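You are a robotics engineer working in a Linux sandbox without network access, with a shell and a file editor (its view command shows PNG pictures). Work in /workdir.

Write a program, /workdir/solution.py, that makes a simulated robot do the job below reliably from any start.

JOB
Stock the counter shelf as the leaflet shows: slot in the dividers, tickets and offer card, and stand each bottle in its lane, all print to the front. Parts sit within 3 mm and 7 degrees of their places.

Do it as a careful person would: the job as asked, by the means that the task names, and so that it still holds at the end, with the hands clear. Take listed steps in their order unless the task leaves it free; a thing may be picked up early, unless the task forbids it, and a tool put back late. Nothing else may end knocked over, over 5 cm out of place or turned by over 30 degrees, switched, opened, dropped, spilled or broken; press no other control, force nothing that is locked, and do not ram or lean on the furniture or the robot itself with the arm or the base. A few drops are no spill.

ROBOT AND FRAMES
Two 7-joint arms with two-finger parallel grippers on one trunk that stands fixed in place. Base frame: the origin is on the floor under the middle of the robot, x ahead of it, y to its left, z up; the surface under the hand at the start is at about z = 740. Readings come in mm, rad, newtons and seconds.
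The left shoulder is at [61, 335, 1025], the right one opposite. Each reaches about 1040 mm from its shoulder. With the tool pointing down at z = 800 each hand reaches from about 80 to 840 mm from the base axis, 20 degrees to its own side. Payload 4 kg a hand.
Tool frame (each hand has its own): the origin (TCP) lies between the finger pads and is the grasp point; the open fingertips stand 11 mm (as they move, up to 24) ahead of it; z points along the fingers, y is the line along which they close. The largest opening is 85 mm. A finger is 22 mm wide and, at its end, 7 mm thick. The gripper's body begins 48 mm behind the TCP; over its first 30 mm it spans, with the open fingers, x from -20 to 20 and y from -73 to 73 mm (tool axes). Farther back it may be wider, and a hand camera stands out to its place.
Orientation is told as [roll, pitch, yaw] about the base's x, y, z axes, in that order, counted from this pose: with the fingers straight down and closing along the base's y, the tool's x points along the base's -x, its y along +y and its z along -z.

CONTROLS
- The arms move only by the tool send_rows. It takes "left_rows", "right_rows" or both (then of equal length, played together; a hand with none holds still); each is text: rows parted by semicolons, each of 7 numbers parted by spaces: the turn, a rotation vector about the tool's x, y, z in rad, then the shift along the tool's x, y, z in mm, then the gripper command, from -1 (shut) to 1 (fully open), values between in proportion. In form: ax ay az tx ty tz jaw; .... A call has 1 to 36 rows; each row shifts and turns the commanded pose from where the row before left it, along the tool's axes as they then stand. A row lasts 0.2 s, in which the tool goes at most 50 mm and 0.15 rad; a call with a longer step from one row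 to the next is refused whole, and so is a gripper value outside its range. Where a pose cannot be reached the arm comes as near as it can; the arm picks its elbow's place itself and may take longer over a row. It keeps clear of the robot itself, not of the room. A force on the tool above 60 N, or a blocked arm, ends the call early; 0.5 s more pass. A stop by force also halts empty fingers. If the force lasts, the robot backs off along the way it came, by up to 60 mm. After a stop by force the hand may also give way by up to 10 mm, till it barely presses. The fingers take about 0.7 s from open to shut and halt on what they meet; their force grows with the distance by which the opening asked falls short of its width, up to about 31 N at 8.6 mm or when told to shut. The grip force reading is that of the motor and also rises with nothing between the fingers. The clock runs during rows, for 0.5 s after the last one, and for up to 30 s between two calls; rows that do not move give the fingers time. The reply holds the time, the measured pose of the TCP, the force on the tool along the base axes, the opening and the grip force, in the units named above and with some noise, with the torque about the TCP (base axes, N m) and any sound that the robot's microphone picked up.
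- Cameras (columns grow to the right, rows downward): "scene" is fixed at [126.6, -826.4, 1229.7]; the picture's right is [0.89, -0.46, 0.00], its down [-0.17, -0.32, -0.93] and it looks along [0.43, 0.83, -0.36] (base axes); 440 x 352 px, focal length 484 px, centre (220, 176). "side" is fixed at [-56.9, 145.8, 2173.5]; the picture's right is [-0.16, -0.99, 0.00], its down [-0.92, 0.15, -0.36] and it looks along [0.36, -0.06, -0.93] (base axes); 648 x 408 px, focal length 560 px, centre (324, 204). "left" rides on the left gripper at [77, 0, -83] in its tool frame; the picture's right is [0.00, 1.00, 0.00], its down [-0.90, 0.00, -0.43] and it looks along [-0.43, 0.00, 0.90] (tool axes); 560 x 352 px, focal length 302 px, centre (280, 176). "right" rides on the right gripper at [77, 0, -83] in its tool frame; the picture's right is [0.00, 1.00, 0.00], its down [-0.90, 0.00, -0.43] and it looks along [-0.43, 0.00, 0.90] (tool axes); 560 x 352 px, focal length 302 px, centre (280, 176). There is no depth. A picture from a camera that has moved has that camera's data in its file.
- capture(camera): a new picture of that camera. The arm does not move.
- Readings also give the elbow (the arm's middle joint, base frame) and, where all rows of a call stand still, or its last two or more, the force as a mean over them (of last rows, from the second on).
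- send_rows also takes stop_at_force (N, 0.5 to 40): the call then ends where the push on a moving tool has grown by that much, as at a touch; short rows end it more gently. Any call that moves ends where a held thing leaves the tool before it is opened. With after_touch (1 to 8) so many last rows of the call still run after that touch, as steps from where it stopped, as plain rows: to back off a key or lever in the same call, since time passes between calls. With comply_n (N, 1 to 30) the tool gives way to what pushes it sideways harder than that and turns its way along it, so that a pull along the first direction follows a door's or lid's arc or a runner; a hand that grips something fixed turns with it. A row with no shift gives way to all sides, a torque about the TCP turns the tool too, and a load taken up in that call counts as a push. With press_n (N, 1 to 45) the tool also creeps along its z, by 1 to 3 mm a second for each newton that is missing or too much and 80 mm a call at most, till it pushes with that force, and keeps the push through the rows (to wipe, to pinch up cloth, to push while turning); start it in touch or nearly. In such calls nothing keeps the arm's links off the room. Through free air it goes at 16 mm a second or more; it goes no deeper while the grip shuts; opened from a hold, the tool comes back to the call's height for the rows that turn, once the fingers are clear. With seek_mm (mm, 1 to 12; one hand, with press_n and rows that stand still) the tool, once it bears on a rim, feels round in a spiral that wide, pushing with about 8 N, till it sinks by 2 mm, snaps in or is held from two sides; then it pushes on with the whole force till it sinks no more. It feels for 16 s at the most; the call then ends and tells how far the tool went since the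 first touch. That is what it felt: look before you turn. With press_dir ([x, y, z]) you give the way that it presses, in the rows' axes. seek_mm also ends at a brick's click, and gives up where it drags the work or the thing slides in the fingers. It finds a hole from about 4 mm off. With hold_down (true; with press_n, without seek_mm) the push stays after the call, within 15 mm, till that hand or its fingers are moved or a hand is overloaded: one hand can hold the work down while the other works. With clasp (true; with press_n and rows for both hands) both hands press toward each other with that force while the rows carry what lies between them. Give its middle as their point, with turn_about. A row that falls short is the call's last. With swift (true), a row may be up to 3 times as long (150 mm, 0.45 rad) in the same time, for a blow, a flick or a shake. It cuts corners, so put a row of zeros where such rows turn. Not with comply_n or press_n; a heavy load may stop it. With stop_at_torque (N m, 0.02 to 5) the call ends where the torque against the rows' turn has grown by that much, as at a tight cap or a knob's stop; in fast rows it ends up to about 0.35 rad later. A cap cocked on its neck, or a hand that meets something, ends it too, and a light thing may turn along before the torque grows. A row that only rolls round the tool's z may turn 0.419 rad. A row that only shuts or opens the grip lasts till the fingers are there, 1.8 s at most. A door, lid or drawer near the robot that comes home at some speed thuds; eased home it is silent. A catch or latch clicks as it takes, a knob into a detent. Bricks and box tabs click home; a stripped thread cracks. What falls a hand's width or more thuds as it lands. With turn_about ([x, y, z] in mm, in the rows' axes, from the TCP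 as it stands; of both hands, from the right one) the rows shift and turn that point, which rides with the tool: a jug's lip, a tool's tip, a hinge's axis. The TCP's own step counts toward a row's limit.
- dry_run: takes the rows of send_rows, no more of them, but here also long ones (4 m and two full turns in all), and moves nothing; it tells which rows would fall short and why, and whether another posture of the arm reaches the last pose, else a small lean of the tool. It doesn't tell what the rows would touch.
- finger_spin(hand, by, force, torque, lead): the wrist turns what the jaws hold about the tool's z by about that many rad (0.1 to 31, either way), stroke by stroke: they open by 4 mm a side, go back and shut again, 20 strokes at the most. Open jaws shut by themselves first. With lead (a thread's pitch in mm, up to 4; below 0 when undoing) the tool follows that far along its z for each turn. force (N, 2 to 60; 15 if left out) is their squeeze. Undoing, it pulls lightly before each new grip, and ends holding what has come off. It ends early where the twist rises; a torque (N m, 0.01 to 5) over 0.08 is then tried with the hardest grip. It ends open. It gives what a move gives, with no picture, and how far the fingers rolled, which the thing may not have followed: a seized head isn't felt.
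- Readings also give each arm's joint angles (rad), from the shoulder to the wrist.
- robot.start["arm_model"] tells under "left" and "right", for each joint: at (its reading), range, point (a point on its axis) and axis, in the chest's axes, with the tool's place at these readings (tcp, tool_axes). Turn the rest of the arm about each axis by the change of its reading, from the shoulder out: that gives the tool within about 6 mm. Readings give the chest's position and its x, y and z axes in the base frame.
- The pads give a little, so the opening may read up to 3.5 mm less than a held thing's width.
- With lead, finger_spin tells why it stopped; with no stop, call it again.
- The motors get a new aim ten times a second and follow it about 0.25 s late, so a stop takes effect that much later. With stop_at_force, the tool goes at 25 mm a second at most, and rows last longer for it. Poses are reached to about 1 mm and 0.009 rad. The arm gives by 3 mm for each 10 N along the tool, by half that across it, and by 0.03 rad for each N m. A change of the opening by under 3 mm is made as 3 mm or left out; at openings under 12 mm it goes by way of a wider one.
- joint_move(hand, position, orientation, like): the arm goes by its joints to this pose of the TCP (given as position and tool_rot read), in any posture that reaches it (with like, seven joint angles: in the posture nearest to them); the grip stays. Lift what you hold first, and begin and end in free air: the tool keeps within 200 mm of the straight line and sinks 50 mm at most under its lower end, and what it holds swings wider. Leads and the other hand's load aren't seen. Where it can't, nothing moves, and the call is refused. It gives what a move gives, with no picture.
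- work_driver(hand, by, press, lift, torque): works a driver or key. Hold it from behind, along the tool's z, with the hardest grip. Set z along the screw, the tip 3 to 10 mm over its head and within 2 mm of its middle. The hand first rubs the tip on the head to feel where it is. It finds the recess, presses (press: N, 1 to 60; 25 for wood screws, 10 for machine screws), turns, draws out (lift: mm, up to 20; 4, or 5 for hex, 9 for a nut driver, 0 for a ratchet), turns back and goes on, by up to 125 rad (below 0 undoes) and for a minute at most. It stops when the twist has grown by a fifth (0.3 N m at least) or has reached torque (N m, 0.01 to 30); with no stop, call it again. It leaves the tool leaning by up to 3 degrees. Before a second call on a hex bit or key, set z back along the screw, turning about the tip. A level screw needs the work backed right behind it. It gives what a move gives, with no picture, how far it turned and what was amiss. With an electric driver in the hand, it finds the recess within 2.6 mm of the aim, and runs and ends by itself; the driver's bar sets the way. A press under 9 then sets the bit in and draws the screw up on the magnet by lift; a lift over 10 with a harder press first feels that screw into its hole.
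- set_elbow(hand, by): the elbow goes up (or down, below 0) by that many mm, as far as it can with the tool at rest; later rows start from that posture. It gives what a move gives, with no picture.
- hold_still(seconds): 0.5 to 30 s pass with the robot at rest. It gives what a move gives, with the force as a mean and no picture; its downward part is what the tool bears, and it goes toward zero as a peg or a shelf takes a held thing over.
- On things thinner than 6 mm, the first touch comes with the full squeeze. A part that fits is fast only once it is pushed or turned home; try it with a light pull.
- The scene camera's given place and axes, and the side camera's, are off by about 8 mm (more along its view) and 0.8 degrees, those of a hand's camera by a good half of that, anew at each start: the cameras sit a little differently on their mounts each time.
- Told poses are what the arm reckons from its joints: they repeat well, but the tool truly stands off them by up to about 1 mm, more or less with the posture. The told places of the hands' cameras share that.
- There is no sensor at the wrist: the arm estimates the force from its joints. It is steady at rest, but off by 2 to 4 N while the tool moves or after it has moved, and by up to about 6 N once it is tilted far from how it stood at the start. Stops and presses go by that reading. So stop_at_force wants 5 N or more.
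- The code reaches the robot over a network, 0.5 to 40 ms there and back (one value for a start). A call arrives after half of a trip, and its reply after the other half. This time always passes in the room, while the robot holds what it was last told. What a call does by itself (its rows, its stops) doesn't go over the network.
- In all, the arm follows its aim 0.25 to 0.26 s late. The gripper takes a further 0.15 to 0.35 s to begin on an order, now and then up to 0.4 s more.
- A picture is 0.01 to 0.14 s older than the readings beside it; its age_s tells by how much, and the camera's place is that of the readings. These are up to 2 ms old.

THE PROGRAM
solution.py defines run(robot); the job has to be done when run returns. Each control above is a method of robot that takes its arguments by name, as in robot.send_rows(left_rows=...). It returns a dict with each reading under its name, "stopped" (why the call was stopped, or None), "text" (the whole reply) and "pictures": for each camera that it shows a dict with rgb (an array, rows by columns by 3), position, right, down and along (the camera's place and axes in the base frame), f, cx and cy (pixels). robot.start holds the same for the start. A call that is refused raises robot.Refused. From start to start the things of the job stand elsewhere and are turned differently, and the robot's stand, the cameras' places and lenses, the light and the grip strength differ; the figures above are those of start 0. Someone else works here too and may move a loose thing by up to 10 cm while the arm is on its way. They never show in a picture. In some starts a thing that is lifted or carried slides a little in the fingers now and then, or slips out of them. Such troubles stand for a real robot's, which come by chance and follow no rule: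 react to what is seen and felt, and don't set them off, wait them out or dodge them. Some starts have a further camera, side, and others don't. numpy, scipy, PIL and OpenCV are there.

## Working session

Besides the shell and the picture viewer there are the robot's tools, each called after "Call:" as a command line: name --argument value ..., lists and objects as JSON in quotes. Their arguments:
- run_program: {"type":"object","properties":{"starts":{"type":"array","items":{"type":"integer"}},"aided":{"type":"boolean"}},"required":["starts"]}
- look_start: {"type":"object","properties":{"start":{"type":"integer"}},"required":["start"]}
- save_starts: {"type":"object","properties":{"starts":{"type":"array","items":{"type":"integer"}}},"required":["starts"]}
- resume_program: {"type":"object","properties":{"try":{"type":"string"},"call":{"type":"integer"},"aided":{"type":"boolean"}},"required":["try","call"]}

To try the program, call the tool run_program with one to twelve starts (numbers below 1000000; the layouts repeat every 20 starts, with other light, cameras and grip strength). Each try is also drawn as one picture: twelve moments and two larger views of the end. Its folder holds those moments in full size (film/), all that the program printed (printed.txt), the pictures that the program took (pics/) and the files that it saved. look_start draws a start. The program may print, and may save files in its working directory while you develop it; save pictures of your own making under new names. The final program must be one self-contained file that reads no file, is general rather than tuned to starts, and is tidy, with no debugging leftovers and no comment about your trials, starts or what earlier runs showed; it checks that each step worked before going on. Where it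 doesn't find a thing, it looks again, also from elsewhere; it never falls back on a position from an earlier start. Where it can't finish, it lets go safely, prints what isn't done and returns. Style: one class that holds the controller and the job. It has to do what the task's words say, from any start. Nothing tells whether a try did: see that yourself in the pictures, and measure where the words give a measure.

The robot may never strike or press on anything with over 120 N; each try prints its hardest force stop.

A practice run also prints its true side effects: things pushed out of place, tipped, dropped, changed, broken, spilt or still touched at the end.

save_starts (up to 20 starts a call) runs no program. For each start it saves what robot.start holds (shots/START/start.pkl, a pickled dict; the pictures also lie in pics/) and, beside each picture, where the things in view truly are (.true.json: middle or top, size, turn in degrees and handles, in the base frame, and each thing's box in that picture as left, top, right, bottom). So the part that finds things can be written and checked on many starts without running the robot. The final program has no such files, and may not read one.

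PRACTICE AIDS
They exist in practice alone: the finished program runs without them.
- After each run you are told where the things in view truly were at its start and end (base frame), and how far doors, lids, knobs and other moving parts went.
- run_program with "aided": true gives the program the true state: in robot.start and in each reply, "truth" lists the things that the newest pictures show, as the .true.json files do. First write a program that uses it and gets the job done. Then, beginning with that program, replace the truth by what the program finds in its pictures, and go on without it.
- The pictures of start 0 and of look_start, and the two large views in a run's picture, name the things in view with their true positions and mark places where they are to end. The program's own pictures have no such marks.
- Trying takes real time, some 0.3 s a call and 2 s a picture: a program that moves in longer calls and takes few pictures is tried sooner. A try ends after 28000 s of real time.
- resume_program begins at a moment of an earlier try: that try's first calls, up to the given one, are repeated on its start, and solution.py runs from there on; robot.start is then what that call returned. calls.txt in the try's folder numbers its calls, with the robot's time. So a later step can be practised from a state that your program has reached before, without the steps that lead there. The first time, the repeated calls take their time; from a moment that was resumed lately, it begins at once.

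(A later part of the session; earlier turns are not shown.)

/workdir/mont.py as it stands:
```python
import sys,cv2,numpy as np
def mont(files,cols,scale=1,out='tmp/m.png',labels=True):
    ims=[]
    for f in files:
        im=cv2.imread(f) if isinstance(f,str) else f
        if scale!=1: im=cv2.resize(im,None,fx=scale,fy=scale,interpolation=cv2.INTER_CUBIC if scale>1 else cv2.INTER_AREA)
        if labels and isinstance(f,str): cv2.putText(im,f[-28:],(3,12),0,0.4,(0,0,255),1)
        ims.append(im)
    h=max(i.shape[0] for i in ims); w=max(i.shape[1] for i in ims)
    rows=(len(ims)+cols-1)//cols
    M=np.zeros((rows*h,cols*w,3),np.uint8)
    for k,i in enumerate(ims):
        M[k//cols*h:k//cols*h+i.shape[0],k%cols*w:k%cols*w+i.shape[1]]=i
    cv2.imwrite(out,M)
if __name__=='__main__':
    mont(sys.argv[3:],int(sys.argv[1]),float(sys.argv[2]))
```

View /workdir/tmp/m.png

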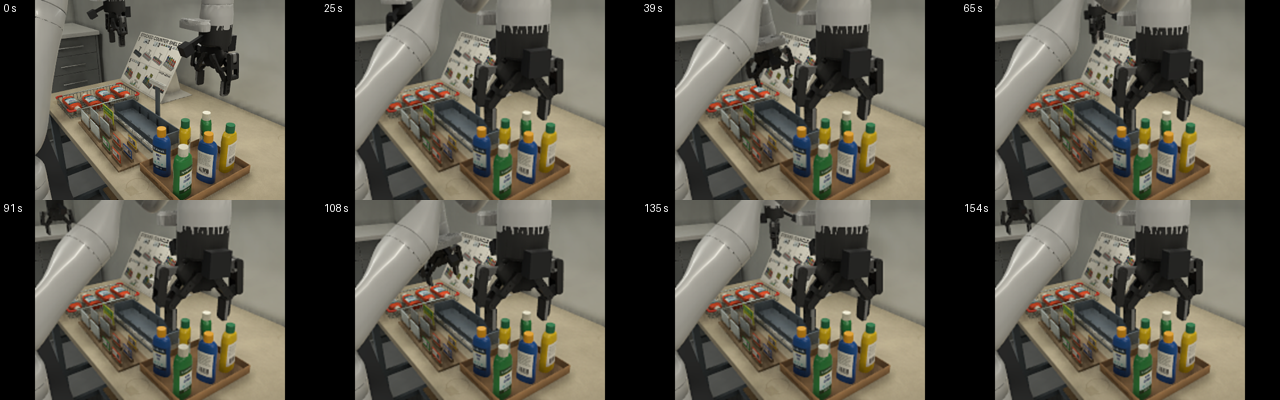

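```bash
cd /workdir && wc -l src/*.py && cat src/a_head.py src/b_init.py
```

```text
  289 src/a_head.py
   19 src/b_init.py
  235 src/b_see.py
  204 src/c_move.py
  448 src/d_job.py
    8 src/x_collect.py
   11 src/x_drop.py
   36 src/x_exp1.py
    2 src/x_plates.py
    3 src/x_reds.py
    7 src/x_shots.py
   11 src/x_state.py
   91 src/z_dev.py
 1364 total
"""Stocks the counter shelf: dividers, tickets, two rows of bottles and the offer card.

Every thing is a model of coloured convex solids. It is found in the hand cameras' pictures by
its colours and measured by its edges: before it is gripped, in the hand, and in its place.
Lengths are in mm, angles in rad and poses are 4 x 4 matrices. A thing's own x points to its
back, y to its left as seen from the front, and z up; a part's origin is where it is gripped.
"""
from contextlib import suppress
from itertools import chain, islice, product
from types import SimpleNamespace as Record

import cv2
import numpy as np
from numpy.linalg import inv, norm
from scipy.linalg import eigvalsh
from scipy.ndimage import gaussian_filter1d
from scipy.optimize import linear_sum_assignment
from scipy.spatial import ConvexHull
from scipy.spatial.transform import Rotation

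DEG = np.pi / 180
UP = np.array([0., 0., 1.])
TABLE = 740.
SIDES = {"left": 1, "right": -1}
DOWN = np.diag([-1., 1., -1., 1.])
UPPER_ARM, FOREARM, WRIST = 420.8, 314.4, 309.5
CAMERA, SIGHT = np.array([77., 0., -83.]), np.array([-.429, 0., .903])

# Colours of faces that look up, in a picture balanced on the table top.
TOP, SLATE, WHITE, GREY, BLACK = (190, 180, 160), (84, 93, 105), (230, 228, 222), (150, 150, 148), (35, 35, 35)
WOOD, GROOVE, CLEAR, LABEL, LIME = (122, 100, 76), (70, 57, 42), (200, 209, 213), (195, 207, 210), (195, 200, 60)
# Body, cap and label band of each product; its ticket has the body's colour.
PRODUCTS = {"blue": ((50, 78, 142), (222, 162, 52), (55, 60, 85)),
            "green": ((54, 128, 65), WHITE, (62, 78, 45)),
            "yellow": ((200, 167, 38), (64, 134, 94), (122, 96, 55)),
            "red": ((205, 82, 52), WHITE, (58, 85, 93))}

# The leaflet's plan, from left to right, and the shelf's measures.
LANES = ("blue", "green", "yellow", "red", "red")
PITCH, ROW, FLOOR, RAIL, POST, POST_TOP = 68.2, 20.6, 8., -66.1, 66.26, 174.
# Thickness, width and height of the flat parts, and their slots (x, y) in the rack.
PLATES = {"divider": (3.15, 84.3, 56.), "ticket": (2.4, 55.5, 40.), "card": (2.2, 94.5, 78.)}
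SLOTS = {"divider": ((-38.1, 139.2), (0, 139.2), (-38.1, 37.2), (0, 37.2)),
         "ticket": ((-38.1, -65), (0, -65), (-38.1, -145.1), (0, -145.1), (38.1, -105)),
         "card": ((38.1, 88.3),)}
PINCH = 10.
# Height, half depth and half width of the bottle's body; the heights of its waist and cap, and the cap's radius.
PROFILE = np.array([(0, 14.8, 26), (3, 16.4, 27.8), (25, 16.3, 27.7), (65, 15.6, 26.3), (100, 16.7, 27.3),
                    (112, 15.8, 25.9), (120, 15.3, 23.8), (124.5, 14.6, 19), (128, 12.6, 13.5)])
WAIST, CAP, CAP_RADIUS = 65., 139., 12.8
# For each kind of part: how far its underside lies below its origin, how far over its place it is lined up,
# how deep it then goes between walls, and how early it may bear.
KINDS = {"divider": Record(drop=46, hover=54, depth=42, slack=14),
         "ticket": Record(drop=30, hover=48, depth=11, slack=4),
         "card": Record(drop=68, hover=36, depth=13, slack=4),
         "bottle": Record(drop=CAP, hover=68, depth=56, slack=9)}
# For each way to hold a part: the opening before the grip, the least one in it, and the tool's turns about the
# part's z and leans from it, in degrees. The hand's camera rides on top of a tool that leans forward.
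HOLDS = {"edge": Record(gap=15, least=1, turns=(90, 270), leans=np.arange(-1, 4) * 11.25, reaches=(22, 15, 9.5)),
         "cap": Record(gap=40, least=20, turns=range(0, 360, 15), leans=np.arange(-1, 6) * 11.25, reaches=(9.5,)),
         "waist": Record(gap=63, least=46, turns=(0, 180), leans=(-45, 70, 80, 90), reaches=(0,))}
ANYHOW = np.array([4, 4, 4, .15, .15, .15])


def frame(place=(0, 0, 0), turn=(0, 0, 0)):
    """The pose, or stack of poses, with this place and rotation vector."""
    place, turn = np.broadcast_arrays(np.asarray(place, float), np.asarray(turn, float))
    pose = np.zeros(place.shape[:-1] + (4, 4))
    pose[..., :3, :3] = Rotation.from_rotvec(turn.reshape(-1, 3).copy()).as_matrix().reshape(place.shape + (3,))
    pose[..., :3, 3], pose[..., 3, 3] = place, 1
    return pose


def apply(pose, points):
    return points @ np.swapaxes(pose[..., :3, :3], -1, -2) + pose[..., None, :3, 3]


def turn_of(pose):
    return Rotation.from_matrix(pose[:3, :3]).as_rotvec()


def yaw_of(pose):
    return np.arctan2(-pose[0, 1], pose[1, 1])


def unit(vectors):
    return vectors / (norm(vectors, axis=-1, keepdims=True) + 1e-9)


def raised(pose, by):
    return frame(by * UP) @ pose


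def apart(one, two):
    """The distance and the angle between two poses."""
    return norm(one[:3, 3] - two[:3, 3]), norm(turn_of(inv(one) @ two))


def between(start, end, step, long_way=False):
    """Poses along a straight line, slow at both ends, that turn about the vertical and tilt on the way."""
    quaternion = Rotation.from_matrix(end[:3, :3] @ start[:3, :3].T).as_quat(canonical=True)
    spin = 2 * np.arctan2(*quaternion[2:])
    tilt = turn_of(frame(turn=-spin * UP) @ end @ inv(start))
    if long_way and abs(spin) > 1e-3:
        spin -= 2 * np.pi * np.sign(spin)
    shift = end[:3, 3] - start[:3, 3]
    count = int(np.ceil(1.5 * max(norm(shift), 320 * np.hypot(spin, norm(tilt))) / step + 1e-6))
    progress = np.arange(1, count + 1)[:, None] / count
    progress = progress ** 2 * (3 - 2 * progress)
    poses = frame(turn=progress * spin * UP) @ frame(turn=progress * tilt) @ start
    poses[:, :3, 3] = start[:3, 3] + progress * shift
    return poses


def solid(points, colour):
    """The convex hull of the points: its planes, and its edges with the two faces beside each."""
    points = np.array(points, float)
    hull = ConvexHull(points)
    planes, face = np.unique(hull.equations.round(5), axis=0, return_inverse=True)
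    face = face.ravel()
    edges = np.array([(*np.delete(corners, k), face[i], face[other]) for i, corners in enumerate(hull.simplices)
                      for k, other in enumerate(hull.neighbors[i]) if face[i] < face[other]])
    sharp = (planes[edges[:, 2], :3] * planes[edges[:, 3], :3]).sum(1) < .6
    return Record(points=points, planes=planes, edges=edges[:, :2], faces=edges[:, 2:], sharp=sharp, colour=colour,
                  triangles=points[hull.simplices], normals=hull.equations[:, :3])


def box(xs, ys, zs, colour):
    return solid(list(product(xs, ys, zs)), colour)


def holder(x, y, heights, width, length, mouth, inner):
    """A white holder with a slot along y; the measures are half measures."""
    along, slot = (y - length, y + length), (x - 1.28, x + 1.28)
    solids = [box(slot, (y - inner, y + inner), (heights[0], heights[0] + 2), BLACK)]
    for side in (-1, 1):
        solids += [box((x + side * mouth, x + side * width), along, heights, WHITE),
                   box((x + side * 1.28, x + side * mouth), along, (heights[0], heights[1] - 1.2), GREY),
                   box(slot, (y + side * inner, y + side * length), heights, WHITE)]
    return solids


def shelf_solids():
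    solids = [box((-73.8, 73.8), (-172.8, 172.8), (0, FLOOR), SLATE),
              box((-46.3, -42.65), (-169.15, 169.15), (FLOOR, 25.7), SLATE),
              box((42.65, 46.3), (-169.15, 169.15), (FLOOR, 49.7), SLATE),
              box((62.8, 69.8), (-11.8, 11.8), (FLOOR, 156.8), SLATE),
              *holder(POST, 0, (156.8, POST_TOP), 5.6, 52.4, 2.9, 48.6)]
    for lane in range(-2, 3):
        solids += holder(RAIL, lane * PITCH, (FLOOR, 18.7), 4.46, 32, 2.53, 30.1)
    for side in (-1, 1):
        solids.append(box((-46.3, 46.3), (side * 169.15, side * 172.8), (FLOOR, 49.7), SLATE))
        for y in (np.arange(4) - 1.5) * PITCH:
            rib = y + side * 2.9, y + side * 4.5
            solids += [box((-42.65, -38.15), rib, (FLOOR, 25.9), SLATE), box((38.15, 42.65), rib, (FLOOR, 39.8), SLATE)]
    return solids


def rack_solids():
    solids = [box((-54.3, 50.2), (-191.2, 191.2), (0, FLOOR), WOOD)]
    for kind, width, length, top in (("divider", 5.2, 46.6, 20.5), ("ticket", 4.4, 32.5, 20.5), ("card", 4.4, 52.1, 31.5)):
        for x, y in SLOTS[kind]:
            along, slot = (y - length, y + length), PLATES[kind][0] / 2 + 1.4
            solids += [box((x + side * slot, x + side * width), along, (FLOOR, top), WOOD) for side in (-1, 1)]
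            solids.append(box((x - slot, x + slot), along, (FLOOR, top - 1.5), GROOVE))
    return solids


def plate_solids(kind, colour):
    """A divider with its round corners, or a ticket or card with the panel printed on its front."""
    thickness, width, height = PLATES[kind]
    radius = 4 if kind == "divider" else 0
    bends = {(radius * (1 - np.cos(a)), radius * (1 - np.sin(a))) for a in (0, np.pi / 4, np.pi / 2)}
    solids = [solid([(x * thickness / 2, y * (width / 2 - dy), PINCH - height / 2 + z * (height / 2 - dz))
                     for x, y, z in product((-1, 1), repeat=3) for dy, dz in bends], colour)]
    if kind != "divider":
        half, top, bottom, ink = (25, 3, 28, (205, 203, 198)) if kind == "ticket" else (44, 3, 22, (75, 145, 65))
        solids.append(box((-thickness / 2 - .15, 0), (-half, half), (PINCH - bottom, PINCH - top), ink))
    return solids


def bottle_solids(body, cap, band):
    """The two halves of the waisted body, the cap, the plain back label and the banded front label."""
    def rings(heights, angles, swell=0.):
        depth, width = (np.interp(heights, PROFILE[:, 0], PROFILE[:, k]) + swell for k in (1, 2))
        x, y = (np.sign(wave) * abs(wave) ** .73 for wave in (np.cos(angles), np.sin(angles)))
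        return [(d * a, w * b, z - CAP) for z, d, w in zip(heights, depth, width) for a, b in zip(x, y)]

    around, label = (np.arange(24) + .5) * 15 * DEG, np.linspace(-53, 53, 9) * DEG
    return [solid(rings(PROFILE[:4, 0], around), body), solid(rings(PROFILE[3:, 0], around), body),
            solid([(CAP_RADIUS * np.cos(a), CAP_RADIUS * np.sin(a), z) for a in around for z in (-11, 11.2)], cap),
            solid(rings((24.5, 65), label, .3), WHITE), solid(rings((65, 97.9), label, .3), WHITE),
            *(solid(rings(heights, label + np.pi, .3), colour)
              for heights, colour in (((24.5, 35.4), band), ((35.4, 80.4), LABEL), ((80.4, 97.9), band)))]


def fingertip(opening):
    """How far the fingertips stand ahead of the TCP."""
    return np.sqrt(57.15 ** 2 - (opening / 2 - 4.9) ** 2) - 32


def hand_solids(opening):
    """The gripper with its camera, in the tool's frame."""
    half, tip = opening / 2, fingertip(opening)
    solids = [box((-38, 38), (-45, 45), (-78, -WRIST), BLACK), box((40, 104), (-25, 25), (-70, -125), BLACK)]
    for side, (width, section) in product((-1, 1), (
            (11, ((half, tip), (half + 7.5, tip), (half, tip - 38), (half + 14, tip - 38))),
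            (14, ((half, tip - 36), (half + 15, tip - 34), (half + 32, tip - 46), (half + 32, tip - 60), (half, tip - 60))),
            (20, ((half - 2, tip - 48), (half + 16, tip - 48), (half + 31, tip - 62), (half / 3 + 58, -80), (5, -80))))):
        solids.append(solid([(x, side * y, z) for x in (-width, width) for y, z in section], BLACK))
    return solids


def skin(solids, spacing):
    """Points all over the solids' surfaces, for collision checks."""
    points = []
    for a, b, c in np.concatenate([part.triangles for part in solids]):
        count = int(max(norm(b - a), norm(c - a), norm(c - b)) / spacing) + 1
        i, k = np.triu_indices(count + 1)
        points.append(a + (np.outer(i, b - a) + np.outer(count - k, c - a)) / count)
    points = np.concatenate([part.points for part in solids] + points)
    return points[np.unique((points * 1.4 / spacing).round(), axis=0, return_index=True)[1]]


def vertices(thing):
    return np.concatenate([part.points for part in thing.solids])


def lying(pose):
    return pose[2, 2] < .5


def hold_for(part, pose):
    return HOLDS["edge" if part.kind in PLATES else "waist" if lying(pose) else "cap"]


def grips(hold):
    """Tool poses in a part's frame, and a cost for each."""
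    turn, lean, reach = np.array(list(product(hold.turns, hold.leans, hold.reaches))).T * [[DEG], [DEG], [1]]
    level, costs = 8 * np.cos(lean) + 11 * abs(np.sin(lean)) - reach, lean ** 2 + .25 * np.sin(turn) ** 2 + (reach.max() - reach) / 50
    if hold is HOLDS["waist"]:
        level, costs = np.full(len(lean), WAIST - CAP), np.cos(lean) ** 2 / 2
    return (frame(np.outer(level, UP), np.outer(turn, UP)) @ frame(turn=np.outer(lean, (0, 1, 0))) @ DOWN
            @ frame((8 - fingertip(hold.gap - 14)) * UP)), costs


def middle_of(kind):
    return frame((PINCH - KINDS[kind].drop) / 2 * UP)


def flips(kind):
    """The turns after which a part has the same outline."""
    turns = np.pi * np.array([0 * UP, UP, (1, 0, 0), (0, 1, 0)])[:4 if kind in PLATES else 2]
    return middle_of(kind) @ frame(turn=turns) @ inv(middle_of(kind))


def surface_spots(solids, count, rng):
    """Points on the open surface with their normals and colours; small patches get more than their share."""
    spots = []
    for part in solids:
        a, b, c = part.triangles.transpose(1, 0, 2)
        area = norm(np.cross(b - a, c - a), axis=1) / 2
        chosen = rng.choice(len(area), int(area.sum() / 8) + 1, p=area / area.sum())
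        points = np.einsum("nk,nkd->nd", rng.dirichlet((1, 1, 1), len(chosen)), part.triangles[chosen])
        spots.append(np.c_[points, part.normals[chosen], np.tile(part.colour, (len(chosen), 1))])
    spots = np.concatenate(spots)
    for part, out in product(solids, (.1, 4)):
        spots = spots[((spots[:, :3] + out * spots[:, 3:6]) @ part.planes[:, :3].T + part.planes[:, 3]).max(1) > 0]
    spots = spots[spots[:, 5] > -.5]
    _, group, sizes = np.unique(spots[:, 6:], axis=0, return_inverse=True, return_counts=True)
    share = sizes[group.ravel()] ** -.5
    return spots[rng.choice(len(spots), count, p=share / share.sum())]


def likeness(rgb, colour):
    """From 0 to 1: how much each pixel looks like this colour, in light or in shade."""
    total = rgb.sum(-1, keepdims=True) + 15
    tint = (np.array(colour, np.float32) + 5) / (sum(colour) + 15)
    off = (((rgb + 5) / total - tint) ** 2).sum(-1) / (.03 + .2 * norm(tint - 1 / 3)) ** 2
    return np.exp(-.5 * (off + (np.log(total[..., 0] / (.8 * sum(colour) + 15)) / .35) ** 2))


def resting(pose, shift, turn, rise=.7):
    """The uncertainty, along and about its own axes, of a thing that may have slid on the table."""
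    upright = abs(pose[2, :3])
    level = np.sqrt(1.000001 - upright ** 2)
    return np.r_[np.hypot(shift * level, rise * upright), np.hypot(turn * upright, .0004 * level)]


class Stocker:
    """Sees, plans and moves. A RuntimeError is a setback, after which the step is tried anew."""

    def __init__(self, robot):
        self.robot, self.rng, self.table = robot, np.random.default_rng(0), TABLE
        self.hands = [Record(name=name, side=side, base=None, load=None, hold=None, jaw=1., gain=np.float32(1), mount=Record(pose=np.eye(4)),
                             shoulder=np.array(robot.start["chest position"]) + (60, 335 * side, 0))
                      for name, side in SIDES.items()]
        self.read(robot.start)
        self.active, self.things, self.skins, self.false_alarms = None, [], {}, 0
        self.shelf = self.add("shelf", "shelf", shelf_solids())
        self.rack = self.add("rack", "rack", rack_solids())
        for kind, slots in SLOTS.items():
            for number, slot in enumerate(slots):
                part = self.add(f"{kind} {number}", kind, plate_solids(kind, LIME if kind == "card" else CLEAR))
                part.base, part.pose = self.rack, frame((*slot, FLOOR + KINDS[kind].drop))
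        for number, colour in enumerate(LANES * 2):
            self.add(f"{colour} bottle {number}", "bottle", bottle_solids(*PRODUCTS[colour]), colour)
```

```bash
cd /workdir && cat rp.py t21.py build.py ed.py
```

```text
"replay harness: e,v=replay(run,n)"
import pickle,time,sys,glob
exec(compile(''.join(open(f'src/{p}.py').read() for p in ['a_head','b_init','b_see','c_move','d_job']),'src','exec'))
from mont import mont
np.set_printoptions(precision=2,suppress=True,linewidth=170)
def desc(p): return '%s y%.1f t%.1f'%(np.round(p[:3,3],1),np.degrees(np.arctan2(-p[0,1],p[1,1])),np.degrees(np.arccos(np.clip(p[2,2],-1,1))))
def data(run,n): return pickle.load(open(glob.glob(f'runs/{run}*')[0]+'/v/%03d.pkl'%n,'rb'))
def replay(run,n):
    class R: start=pickle.load(open('shots/11/start.pkl','rb')); Refused=KeyError
    e=Stocker(R()); d=data(run,n); e.table=d['table']; e.by={t.name:t for t in e.things+e.hands}
    for name,kind,col,pose,base in d['things']:
        if kind=='ticket' and col:
            t=e.by[name]=e.by[name[name.index('ticket'):]]; t.name=name; t.colour=col; t.solids=plate_solids(kind,PRODUCTS[col][0])
    for name,kind,col,pose,base in d['things']:
        t=e.by[name]; t.pose=pose; t.base=base and e.by[base]
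        if base in SIDES: t.base.load=t
    return e,view(e,run,n)
def view(e,run,n,cal=None):
    d=data(run,n); c=data(run,cal) if cal else d; h=e.by[d['hand']]; h.pose=d['tool']; h.opening=d['opening']; h.mount.pose=c['mount']; h.gain=c['gain']; e.truth=d['truth']; e.hand=h
    v=Record(pose=d['pose'],mount=h.mount,f=d['f'],centre=d['centre'],rgb=np.float32(d['rgb'])*h.gain); v.hidden=e.cover(v,hand_solids(h.opening),h.pose,9); return v
def show(e,v,things=None,z=2,scale=1):
    im=cv2.resize(np.uint8(v.rgb.clip(0,255))[:,:,::-1],None,fx=z,fy=z,interpolation=cv2.INTER_CUBIC)
    for t in (e.found() if things is None else things):
        P,N,s,w=e.match(v,t,scale)
        for u,ok in zip((e.pixels(v,P)+.5)*z-.5,(w>0)&(abs(s)<1)): cv2.circle(im,tuple(int(round(a)) for a in u),1 if z>2 else 0,(0,255,0) if ok else (255,0,255),-1)
    return im
def pics(run,ns,cols=2,z=1): mont([cv2.putText(cv2.resize(data(run,n)['rgb'][:,:,::-1],None,fx=z,fy=z),str(n),(4,16),0,.6,(0,0,255)) for n in ns],cols,1,'tmp/m.png')
"hunt on collected drops"
from rp import *
import re
def samples(runs):
    for d in sorted(sum([glob.glob(f'runs/{r}*') for r in runs],[])):
        for name,n,pt in re.findall(r'SAMPLE (.*? \d) (\d+) \[([^]]*)\]',open(d+'/log.txt').read()):
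            run=d[5:]; n=int(n); e,_=replay(run,n); yield run,n,e,e.by[name],[view(e,run,n+k) for k in range(3)],np.array(pt.split(),float)
def terr(e,p):
    w=e.where(p); v=vertices(p); c=apply(w,(v.min(0)+v.max(0))[None]/2)[0]; x=min((x for x in e.truth if p.kind in x['name']),key=lambda x:norm(c-x['centre']),default=None)
    return 'no truth' if x is None else 'err %s tilt %.0f/%d'%(np.round(c-x['centre'],1),np.degrees(np.arccos(w[2,2])),x['tilt'])
def crop(e,v,p,r=55):
    c=e.pixels(v,apply(e.seen_from(v,e.where(p)),vertices(p))); c=np.clip((c.min(0)+c.max(0))/2,r,(560-r,352-r)).astype(int)
    return show(e,v,[p],z=2)[(c[1]-r)*2:(c[1]+r)*2,(c[0]-r)*2:(c[0]+r)*2]
if __name__=='__main__':
  ims=[]
  for run,n,e,p,views,pt in samples(sys.argv[1:]):
    t0=time.time(); ok=e.pinpoint(p,views,pt)
    if ok: m,t,b=e.fit(views,[p],[(p,np.full(6,1e-3))],(1,)); ims.append(cv2.putText(crop(e,views[m.argmax()],p,55 if p.kind in PLATES else 90),'%s/%d'%(run[-2:],n),(4,14),0,.5,(0,0,255)))
    print(run[-2:],n,p.name,p.colour,'%.0fs'%(time.time()-t0),ok and (terr(e,p),'%d/%d'%(m.sum(),t.sum())))
  mont([cv2.resize(i,(220,220)) for i in ims],5,1,'tmp/m.png')
import sys
parts=['a_head','b_init','b_see','c_move','d_job']+([] if 'final' in sys.argv else ['z_dev'])
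s=''.join(open(f'src/{p}.py').read() for p in parts)
for a in sys.argv[1:]:
    if a!='final': s+=open(f'src/x_{a}.py').read()
open('solution.py','w').write(s)
compile(s,'solution.py','exec')
def sub(f,a,b,n=1):
    s=open(f).read(); assert s.count(a)>=1,(f,a); assert n==0 or s.count(a)==n,(f,a,s.count(a)); open(f,'w').write(s.replace(a,b))
def swap(f,start,end,new):
    s=open(f).read(); i=s.index(start); k=s.index(end,i+1) if end else len(s); open(f,'w').write(s[:i]+new+s[k:])
A='src/a_head.py'; B='src/b_see.py'; I='src/b_init.py'; C='src/c_move.py'; D='src/d_job.py'; Z='src/z_dev.py'
```

```bash
cd /workdir && cat src/b_see.py
```

```text
    # ---------------------------------------------------------------- models and pictures

    def add(self, name, kind, solids, colour=None):
        """A thing that is not yet found. Its pose counts from its base: a thing, a hand or None."""
        thing = Record(name=name, kind=kind, colour=colour, solids=solids, pose=None, base=None, placed=False, proof=0.)
        self.things.append(thing)
        return thing

    def where(self, thing):
        return thing.pose if thing.base is None else self.where(thing.base) @ thing.pose

    def attach(self, thing, base):
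        pose = self.where(thing)
        thing.base, thing.pose = base, pose if base is None else inv(self.where(base)) @ pose

    def found(self):
        return [thing for thing in self.things if thing.pose is not None and (thing.base is None or thing.base.pose is not None)]

    def carried(self, thing):
        return [other for other in self.things if other.base is thing and other.pose is not None]

    def look(self, hand):
        return self.make_view(hand, self.robot.capture(camera=hand.name)["pictures"][hand.name])

    def make_view(self, hand, picture):
        pose = np.eye(4)
        pose[:3, :3] = Rotation.from_matrix(np.array([picture[k] for k in ("right", "down", "along")]).T).as_matrix()
        pose[:3, 3] = picture["position"]
        view = Record(pose=pose, mount=hand.mount, f=picture["f"], centre=np.array([picture["cx"], picture["cy"]]) - .5,
                      rgb=np.asarray(picture["rgb"], np.float32) * hand.gain)
        view.nearness = view.usual = np.zeros(view.rgb.shape[:2], np.float32)
        view.hidden = self.cover(view, hand_solids(hand.opening), hand.pose, 9)
        return view

    @staticmethod
    def pixels(view, points):
        """Where points in the camera's frame lie in its picture."""
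        return points[..., :2] / np.maximum(points[..., 2:], 1) * view.f + view.centre

    def seen_from(self, view, pose):
        return inv(view.pose @ view.mount.pose) @ pose

    def cover(self, view, solids, pose, margin=1):
        """The mask of the pixels that these solids cover."""
        mask = np.zeros(view.rgb.shape[:2], np.uint8)
        for part in solids:
            points = apply(self.seen_from(view, pose), part.points)
            if points[:, 2].mean() > 20:
                cv2.fillConvexPoly(mask, cv2.convexHull(self.pixels(view, points).round().astype(np.int32)), 1)
        return cv2.dilate(mask, np.ones((margin, margin), np.uint8)) > 0

    def trace(self, view, pixels):
        """Inverse depth (0 for none) and colour of the models at bundles of pixels, shaped (n, k, 2)."""
        flat = ((pixels - view.centre) / view.f).astype(np.float32)
        rays, low, high = np.dstack([flat, np.ones_like(flat[..., 0])]), flat.min(1), flat.max(1)
        nearness, colour = np.zeros(rays.shape[:2]), np.zeros(rays.shape)
        for thing in self.found():
            pose, up = self.seen_from(view, self.where(thing)), self.where(thing)[2, :3]
            for part in thing.solids:
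                corners = apply(pose, part.points)
                corners = corners[:, :2] / np.maximum(corners[:, 2:], 1)
                near = np.flatnonzero(((high > corners.min(0)) & (low < corners.max(0))).all(1))
                planes = part.planes @ inv(pose) if len(near) else np.zeros((0, 4))
                front = planes[:, 3] > 0
                if not front.any():
                    continue
                slopes = (-planes[:, :3] / planes[:, 3:]).astype(np.float32)
                entries = rays[near] @ slopes[front].T
                entry = entries.min(2)
                i, k = np.nonzero(entry > np.maximum(nearness[near], (rays[near] @ slopes[~front].T).max(2)))
                light = .6 + .4 * np.maximum(part.planes[front, :3] @ up, 0)
                nearness[near[i], k] = entry[i, k]
                colour[near[i], k] = light[entries[i, k].argmin(1), None] * part.colour
        return nearness, colour

    def colours_at(self, view, thing, points):
        """The picture's colours at those of the thing's surface points that can be seen."""
        points = apply(self.seen_from(view, self.where(thing)), np.array(points, float))
        pixels = self.pixels(view, points)
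        keep = (abs(pixels - view.centre) < view.centre - 1).all(1)
        keep &= self.trace(view, pixels[:, None])[0][:, 0] * (points[:, 2] - 1.5) < 1
        cells = tuple(pixels[keep].round().astype(int).T[::-1])
        return view.rgb[cells][~view.hidden[cells]]

    # ---------------------------------------------------------------- finding things by colour

    def explain(self, view):
        """Notes for each pixel how near the known things are there, and how much it looks like them or the table."""
        rows, columns = view.hidden.shape
        nearness, colour = self.trace(view, np.mgrid[:columns, :rows].T.reshape(-1, np.gcd(columns, 16), 2))
        shades, view.usual = colour.sum(2).round().reshape(rows, columns), np.zeros_like(view.usual)
        for shade in np.unique(shades):
            seen = view.rgb[shades == shade]
            view.usual[shades == shade] = likeness(seen, np.divide(np.median(seen, axis=0) if shade else TOP, .8))
        view.nearness = cv2.erode(np.float32(nearness).reshape(rows, columns), None)

    def search(self, thing, views, guesses, spread):
        """Distinct poses near the guesses where the colours of the thing and its parts fit best, and their scores."""
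        spots = np.float32(surface_spots(thing.solids + [solid(apply(other.pose, part.points), part.colour)
                                                         for other in self.carried(thing) for part in other.solids], 300, self.rng))
        colours, group = np.unique(spots[:, 6:], axis=0, return_inverse=True)
        maps = []
        for view in views:
            hidden = view.hidden.copy()
            for other in self.found():
                if other is not thing and other.kind == "bottle":
                    hidden |= self.cover(view, other.solids, self.where(other))
            rgb = cv2.GaussianBlur(view.rgb, (0, 0), .8)
            layers = np.float32([likeness(rgb, colour) for colour in colours])
            layers = [*(layers ** 2 / (layers + view.usual + 1e-6)), np.where(hidden, 1, view.nearness)]
            maps.append(np.pad(layers, ((0, 0), (1, 1), (1, 1)), constant_values=1))

        def score(poses, count):
            members, total, seen = np.float32(group.ravel()[:count, None] == np.arange(len(colours))), 0, 0
            for view, layers in zip(views, maps):
                relative = np.float32(self.seen_from(view, poses))
                points = apply(relative, spots[:count, :3])
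                depth = np.maximum(points[..., 2], 10)
                facing = -(spots[:count, 3:6] @ relative[:, :3, :3].transpose(0, 2, 1) * points).sum(2) / depth
                column, row = np.clip(self.pixels(view, points) + 1.5, 0, np.array(layers.shape[:0:-1]) - 1).astype(int).T
                areas = np.maximum(facing, 0) * (layers[-1, row.T, column.T] * (depth - 3) < 1)
                total, seen = total + layers[group.ravel()[:count], row.T, column.T] * areas @ members, seen + areas @ members
            return (seen * np.log((.03 + total / (seen + 1e-6)) / .22)).sum(1) / count

        def distinct(poses, scores, count):
            probes, left, kept = apply(poses, spots[:12, :3]), scores.copy(), []
            while len(kept) < count and left.max() > -np.inf:
                kept.append(left.argmax())
                left[norm(probes - probes[kept[-1]], axis=2).max(1) < 2 * spread[:3].max()] = -np.inf
            return poses[kept], scores[kept]

        scores = np.concatenate([score(guesses[k:k + 10000], 24) for k in range(0, len(guesses), 10000)])
        poses = guesses[np.argsort(-scores)[:2000]]
        poses, scores = distinct(poses, score(poses, 120), 24)
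        rounds = 7 if spread[3:].min() < .01 else 24
        for size, count in zip(np.geomspace(1.1, .18, rounds), np.geomspace(20, 6, rounds)):
            steps = self.rng.normal(size=(len(poses), 24, 6)) * spread * size
            steps[:, 0] = 0
            trials = poses[:, None] @ frame(steps[..., :3], steps[..., 3:])
            scores = score(trials.reshape(-1, 4, 4), 300).reshape(len(poses), -1)
            poses, scores = distinct(trials[np.arange(len(poses)), scores.argmax(1)], scores.max(1), count)
        return poses, scores

    # ---------------------------------------------------------------- measuring things by their edges

    def outline(self, view, thing, margin):
        """Points on the thing's visible edges in the camera's frame, and the edges' normals in the picture."""
        pose = self.seen_from(view, self.where(thing))
        ends = []
        for part in thing.solids:
            one, two = (part.planes @ inv(pose)[:, 3] > 0)[part.faces.T]
            ends.append(part.points[part.edges[(one != two) | (one & two & part.sharp)]])
        ends = apply(pose, np.concatenate(ends))
        lengths = norm(np.diff(ends[..., :2] / np.maximum(ends[..., 2:], 80), axis=1)[:, 0], axis=1) * view.f
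        marks = np.arange(1, lengths.sum(), max(3, lengths.sum() / 2500))
        k = np.searchsorted(lengths.cumsum(), marks)
        along = ends[k, 1] - ends[k, 0]
        points = ends[k, 1] - along * ((lengths.cumsum()[k] - marks) / lengths[k])[:, None]
        pixels = self.pixels(view, points)
        normals = unit(self.pixels(view, points + .01 * along) - pixels)[:, ::-1] * (1, -1)
        keep = (points[:, 2] > 30) & (abs(pixels - view.centre) < view.centre - margin).all(1)
        keep[keep] = ~view.hidden[tuple(pixels[keep].round().astype(int).T[::-1])]
        keep[keep] = self.trace(view, pixels[keep, None])[0][:, 0] * (points[keep, 2] - .6) < 1
        return points[keep], normals[keep]

    def match(self, view, thing, scale):
        """Slides the colour profile that is expected across each edge over the picture, up to 3 * scale pixels.

        Returns the edge points, their normals, the shifts that fit best and their weights.
        """
        points, normals = self.outline(view, thing, 4 * scale + 2)
        if len(points) == 0:
            return points, normals, np.zeros(0), np.zeros(0)
        across = self.pixels(view, points)[:, None] + normals[:, None] * (np.arange(28) - 13.5)[:, None] * scale / 2
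        rgb = cv2.GaussianBlur(view.rgb, (0, 0), .6 * scale) if scale > 1 else view.rgb
        beside = normals[:, None, ::-1] * (scale, -scale)
        seen = np.mean([cv2.remap(rgb, np.float32(across + k * beside), None, cv2.INTER_CUBIC, borderMode=cv2.BORDER_REPLICATE)
                        for k in (-1, 0, 1)], axis=0)
        nearness, expected = self.trace(view, across[:, 6:-6])
        behind = np.repeat(np.stack([seen[:, 2:6].mean(1), seen[:, -6:-2].mean(1)], 1), 8, axis=1)
        expected = np.where(nearness[..., None] > 0, expected, behind)
        # A vivid colour is told by its hue, as its brightness depends much on the light.
        own = np.where(nearness[:, 7:8] > nearness[:, 8:9], expected[:, 7], expected[:, 8])
        muting = np.eye(3) - np.einsum("n,ni,nk->nik", .85 * (np.ptp(own, axis=1) > 88), unit(own), unit(own))
        seen, expected = seen @ muting, expected @ muting
        telling = (abs(expected[:, 7] - expected[:, 8]).max(1) > 18) & (nearness[:, 7:9].max(1) > 0)
        wanted = gaussian_filter1d(np.diff(expected[telling], axis=1), 1.6, axis=1)
        slopes = gaussian_filter1d(np.diff(seen[telling], axis=1), .75, axis=1)
        windows = np.lib.stride_tricks.sliding_window_view(slopes, 15, axis=1)
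        focus = np.exp(-.5 * (np.arange(-7, 8) / 4.4) ** 2)
        power = np.einsum("nkc,k->n", wanted ** 2, focus)[:, None]
        contrast = np.einsum("nsck,k->ns", windows ** 2, focus)
        fits = np.einsum("nsck,nkc,k->ns", windows, wanted, focus) / np.sqrt(power * (contrast + .05 * power + 6))
        rows, best = np.arange(len(fits)), fits[:, 1:-1].argmax(1) + 1
        before, peak, after = (fits[rows, best + k] for k in (-1, 0, 1))
        shifts = (best - 6 + .5 * (before - after) / np.minimum(before - 2 * peak + after, -1e-3)) * scale / 2
        weights = np.clip((peak - .55) / .35, 0, 1) * (peak >= np.maximum(before, after))
        return points[telling], normals[telling], shifts, weights

    def fit(self, views, things, free, scales=(3, 2, 1, 1)):
        """Adjusts the free poses (of things, views or camera mounts, each with its uncertainty) to the edges.

        Returns, for each view, how many edge points are met and how many were looked for, and the share that is met
        of those edges that tell where the first free pose is, in the direction between its x and y where this is least.
        """
        stiffness = np.concatenate([spread for _, spread in free]) ** -2.
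        moved = np.zeros(len(stiffness))
        for scale in scales:
            found = []
            for (number, view), thing in product(enumerate(views), things):
                points, normals, shifts, weights = self.match(view, thing, scale)
                pulls = np.c_[normals, -(normals * points[:, :2]).sum(1) / points[:, 2]] * view.f / points[:, 2:]
                slopes = np.zeros((len(points), len(free), 6))
                for k, (block, _) in enumerate(free):
                    if block is view or block is view.mount:
                        slopes[:, k] = -np.c_[pulls, np.cross(points, pulls)]
                    elif block is thing or block is thing.base:
                        back = inv(self.seen_from(view, self.where(block)))
                        turned = pulls @ back[:3, :3].T
                        slopes[:, k] = np.c_[turned, np.cross(apply(back, points), turned)]
                found.append((slopes.reshape(len(points), len(moved)), shifts, weights, np.full(len(points), number)))
            slopes, shifts, weights, numbers = map(np.concatenate, zip(*found))
            step = np.zeros(len(moved))
            for width in (3, 2, 1.5, 1, .7, .5, .5):
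                trust = weights / (1 + ((slopes @ step - shifts) / (width * scale)) ** 2) / scale ** 2
                step = np.linalg.solve(slopes.T * trust @ slopes + np.diag(stiffness),
                                       slopes.T @ (trust * shifts) - stiffness * moved)
            moved += step
            for (block, _), change in zip(free, step.reshape(-1, 6)):
                block.pose = block.pose @ frame(change[:3], change[3:])
        met = (weights > 0) & (abs(slopes @ step - shifts) < 1)
        own, known = slopes[:, :2], np.diag(4 * stiffness[:2])
        backing = eigvalsh(own.T * met @ own + known, own.T @ own + known)[0]
        return np.bincount(numbers, met, len(views)), np.bincount(numbers, minlength=len(views)), backing
```

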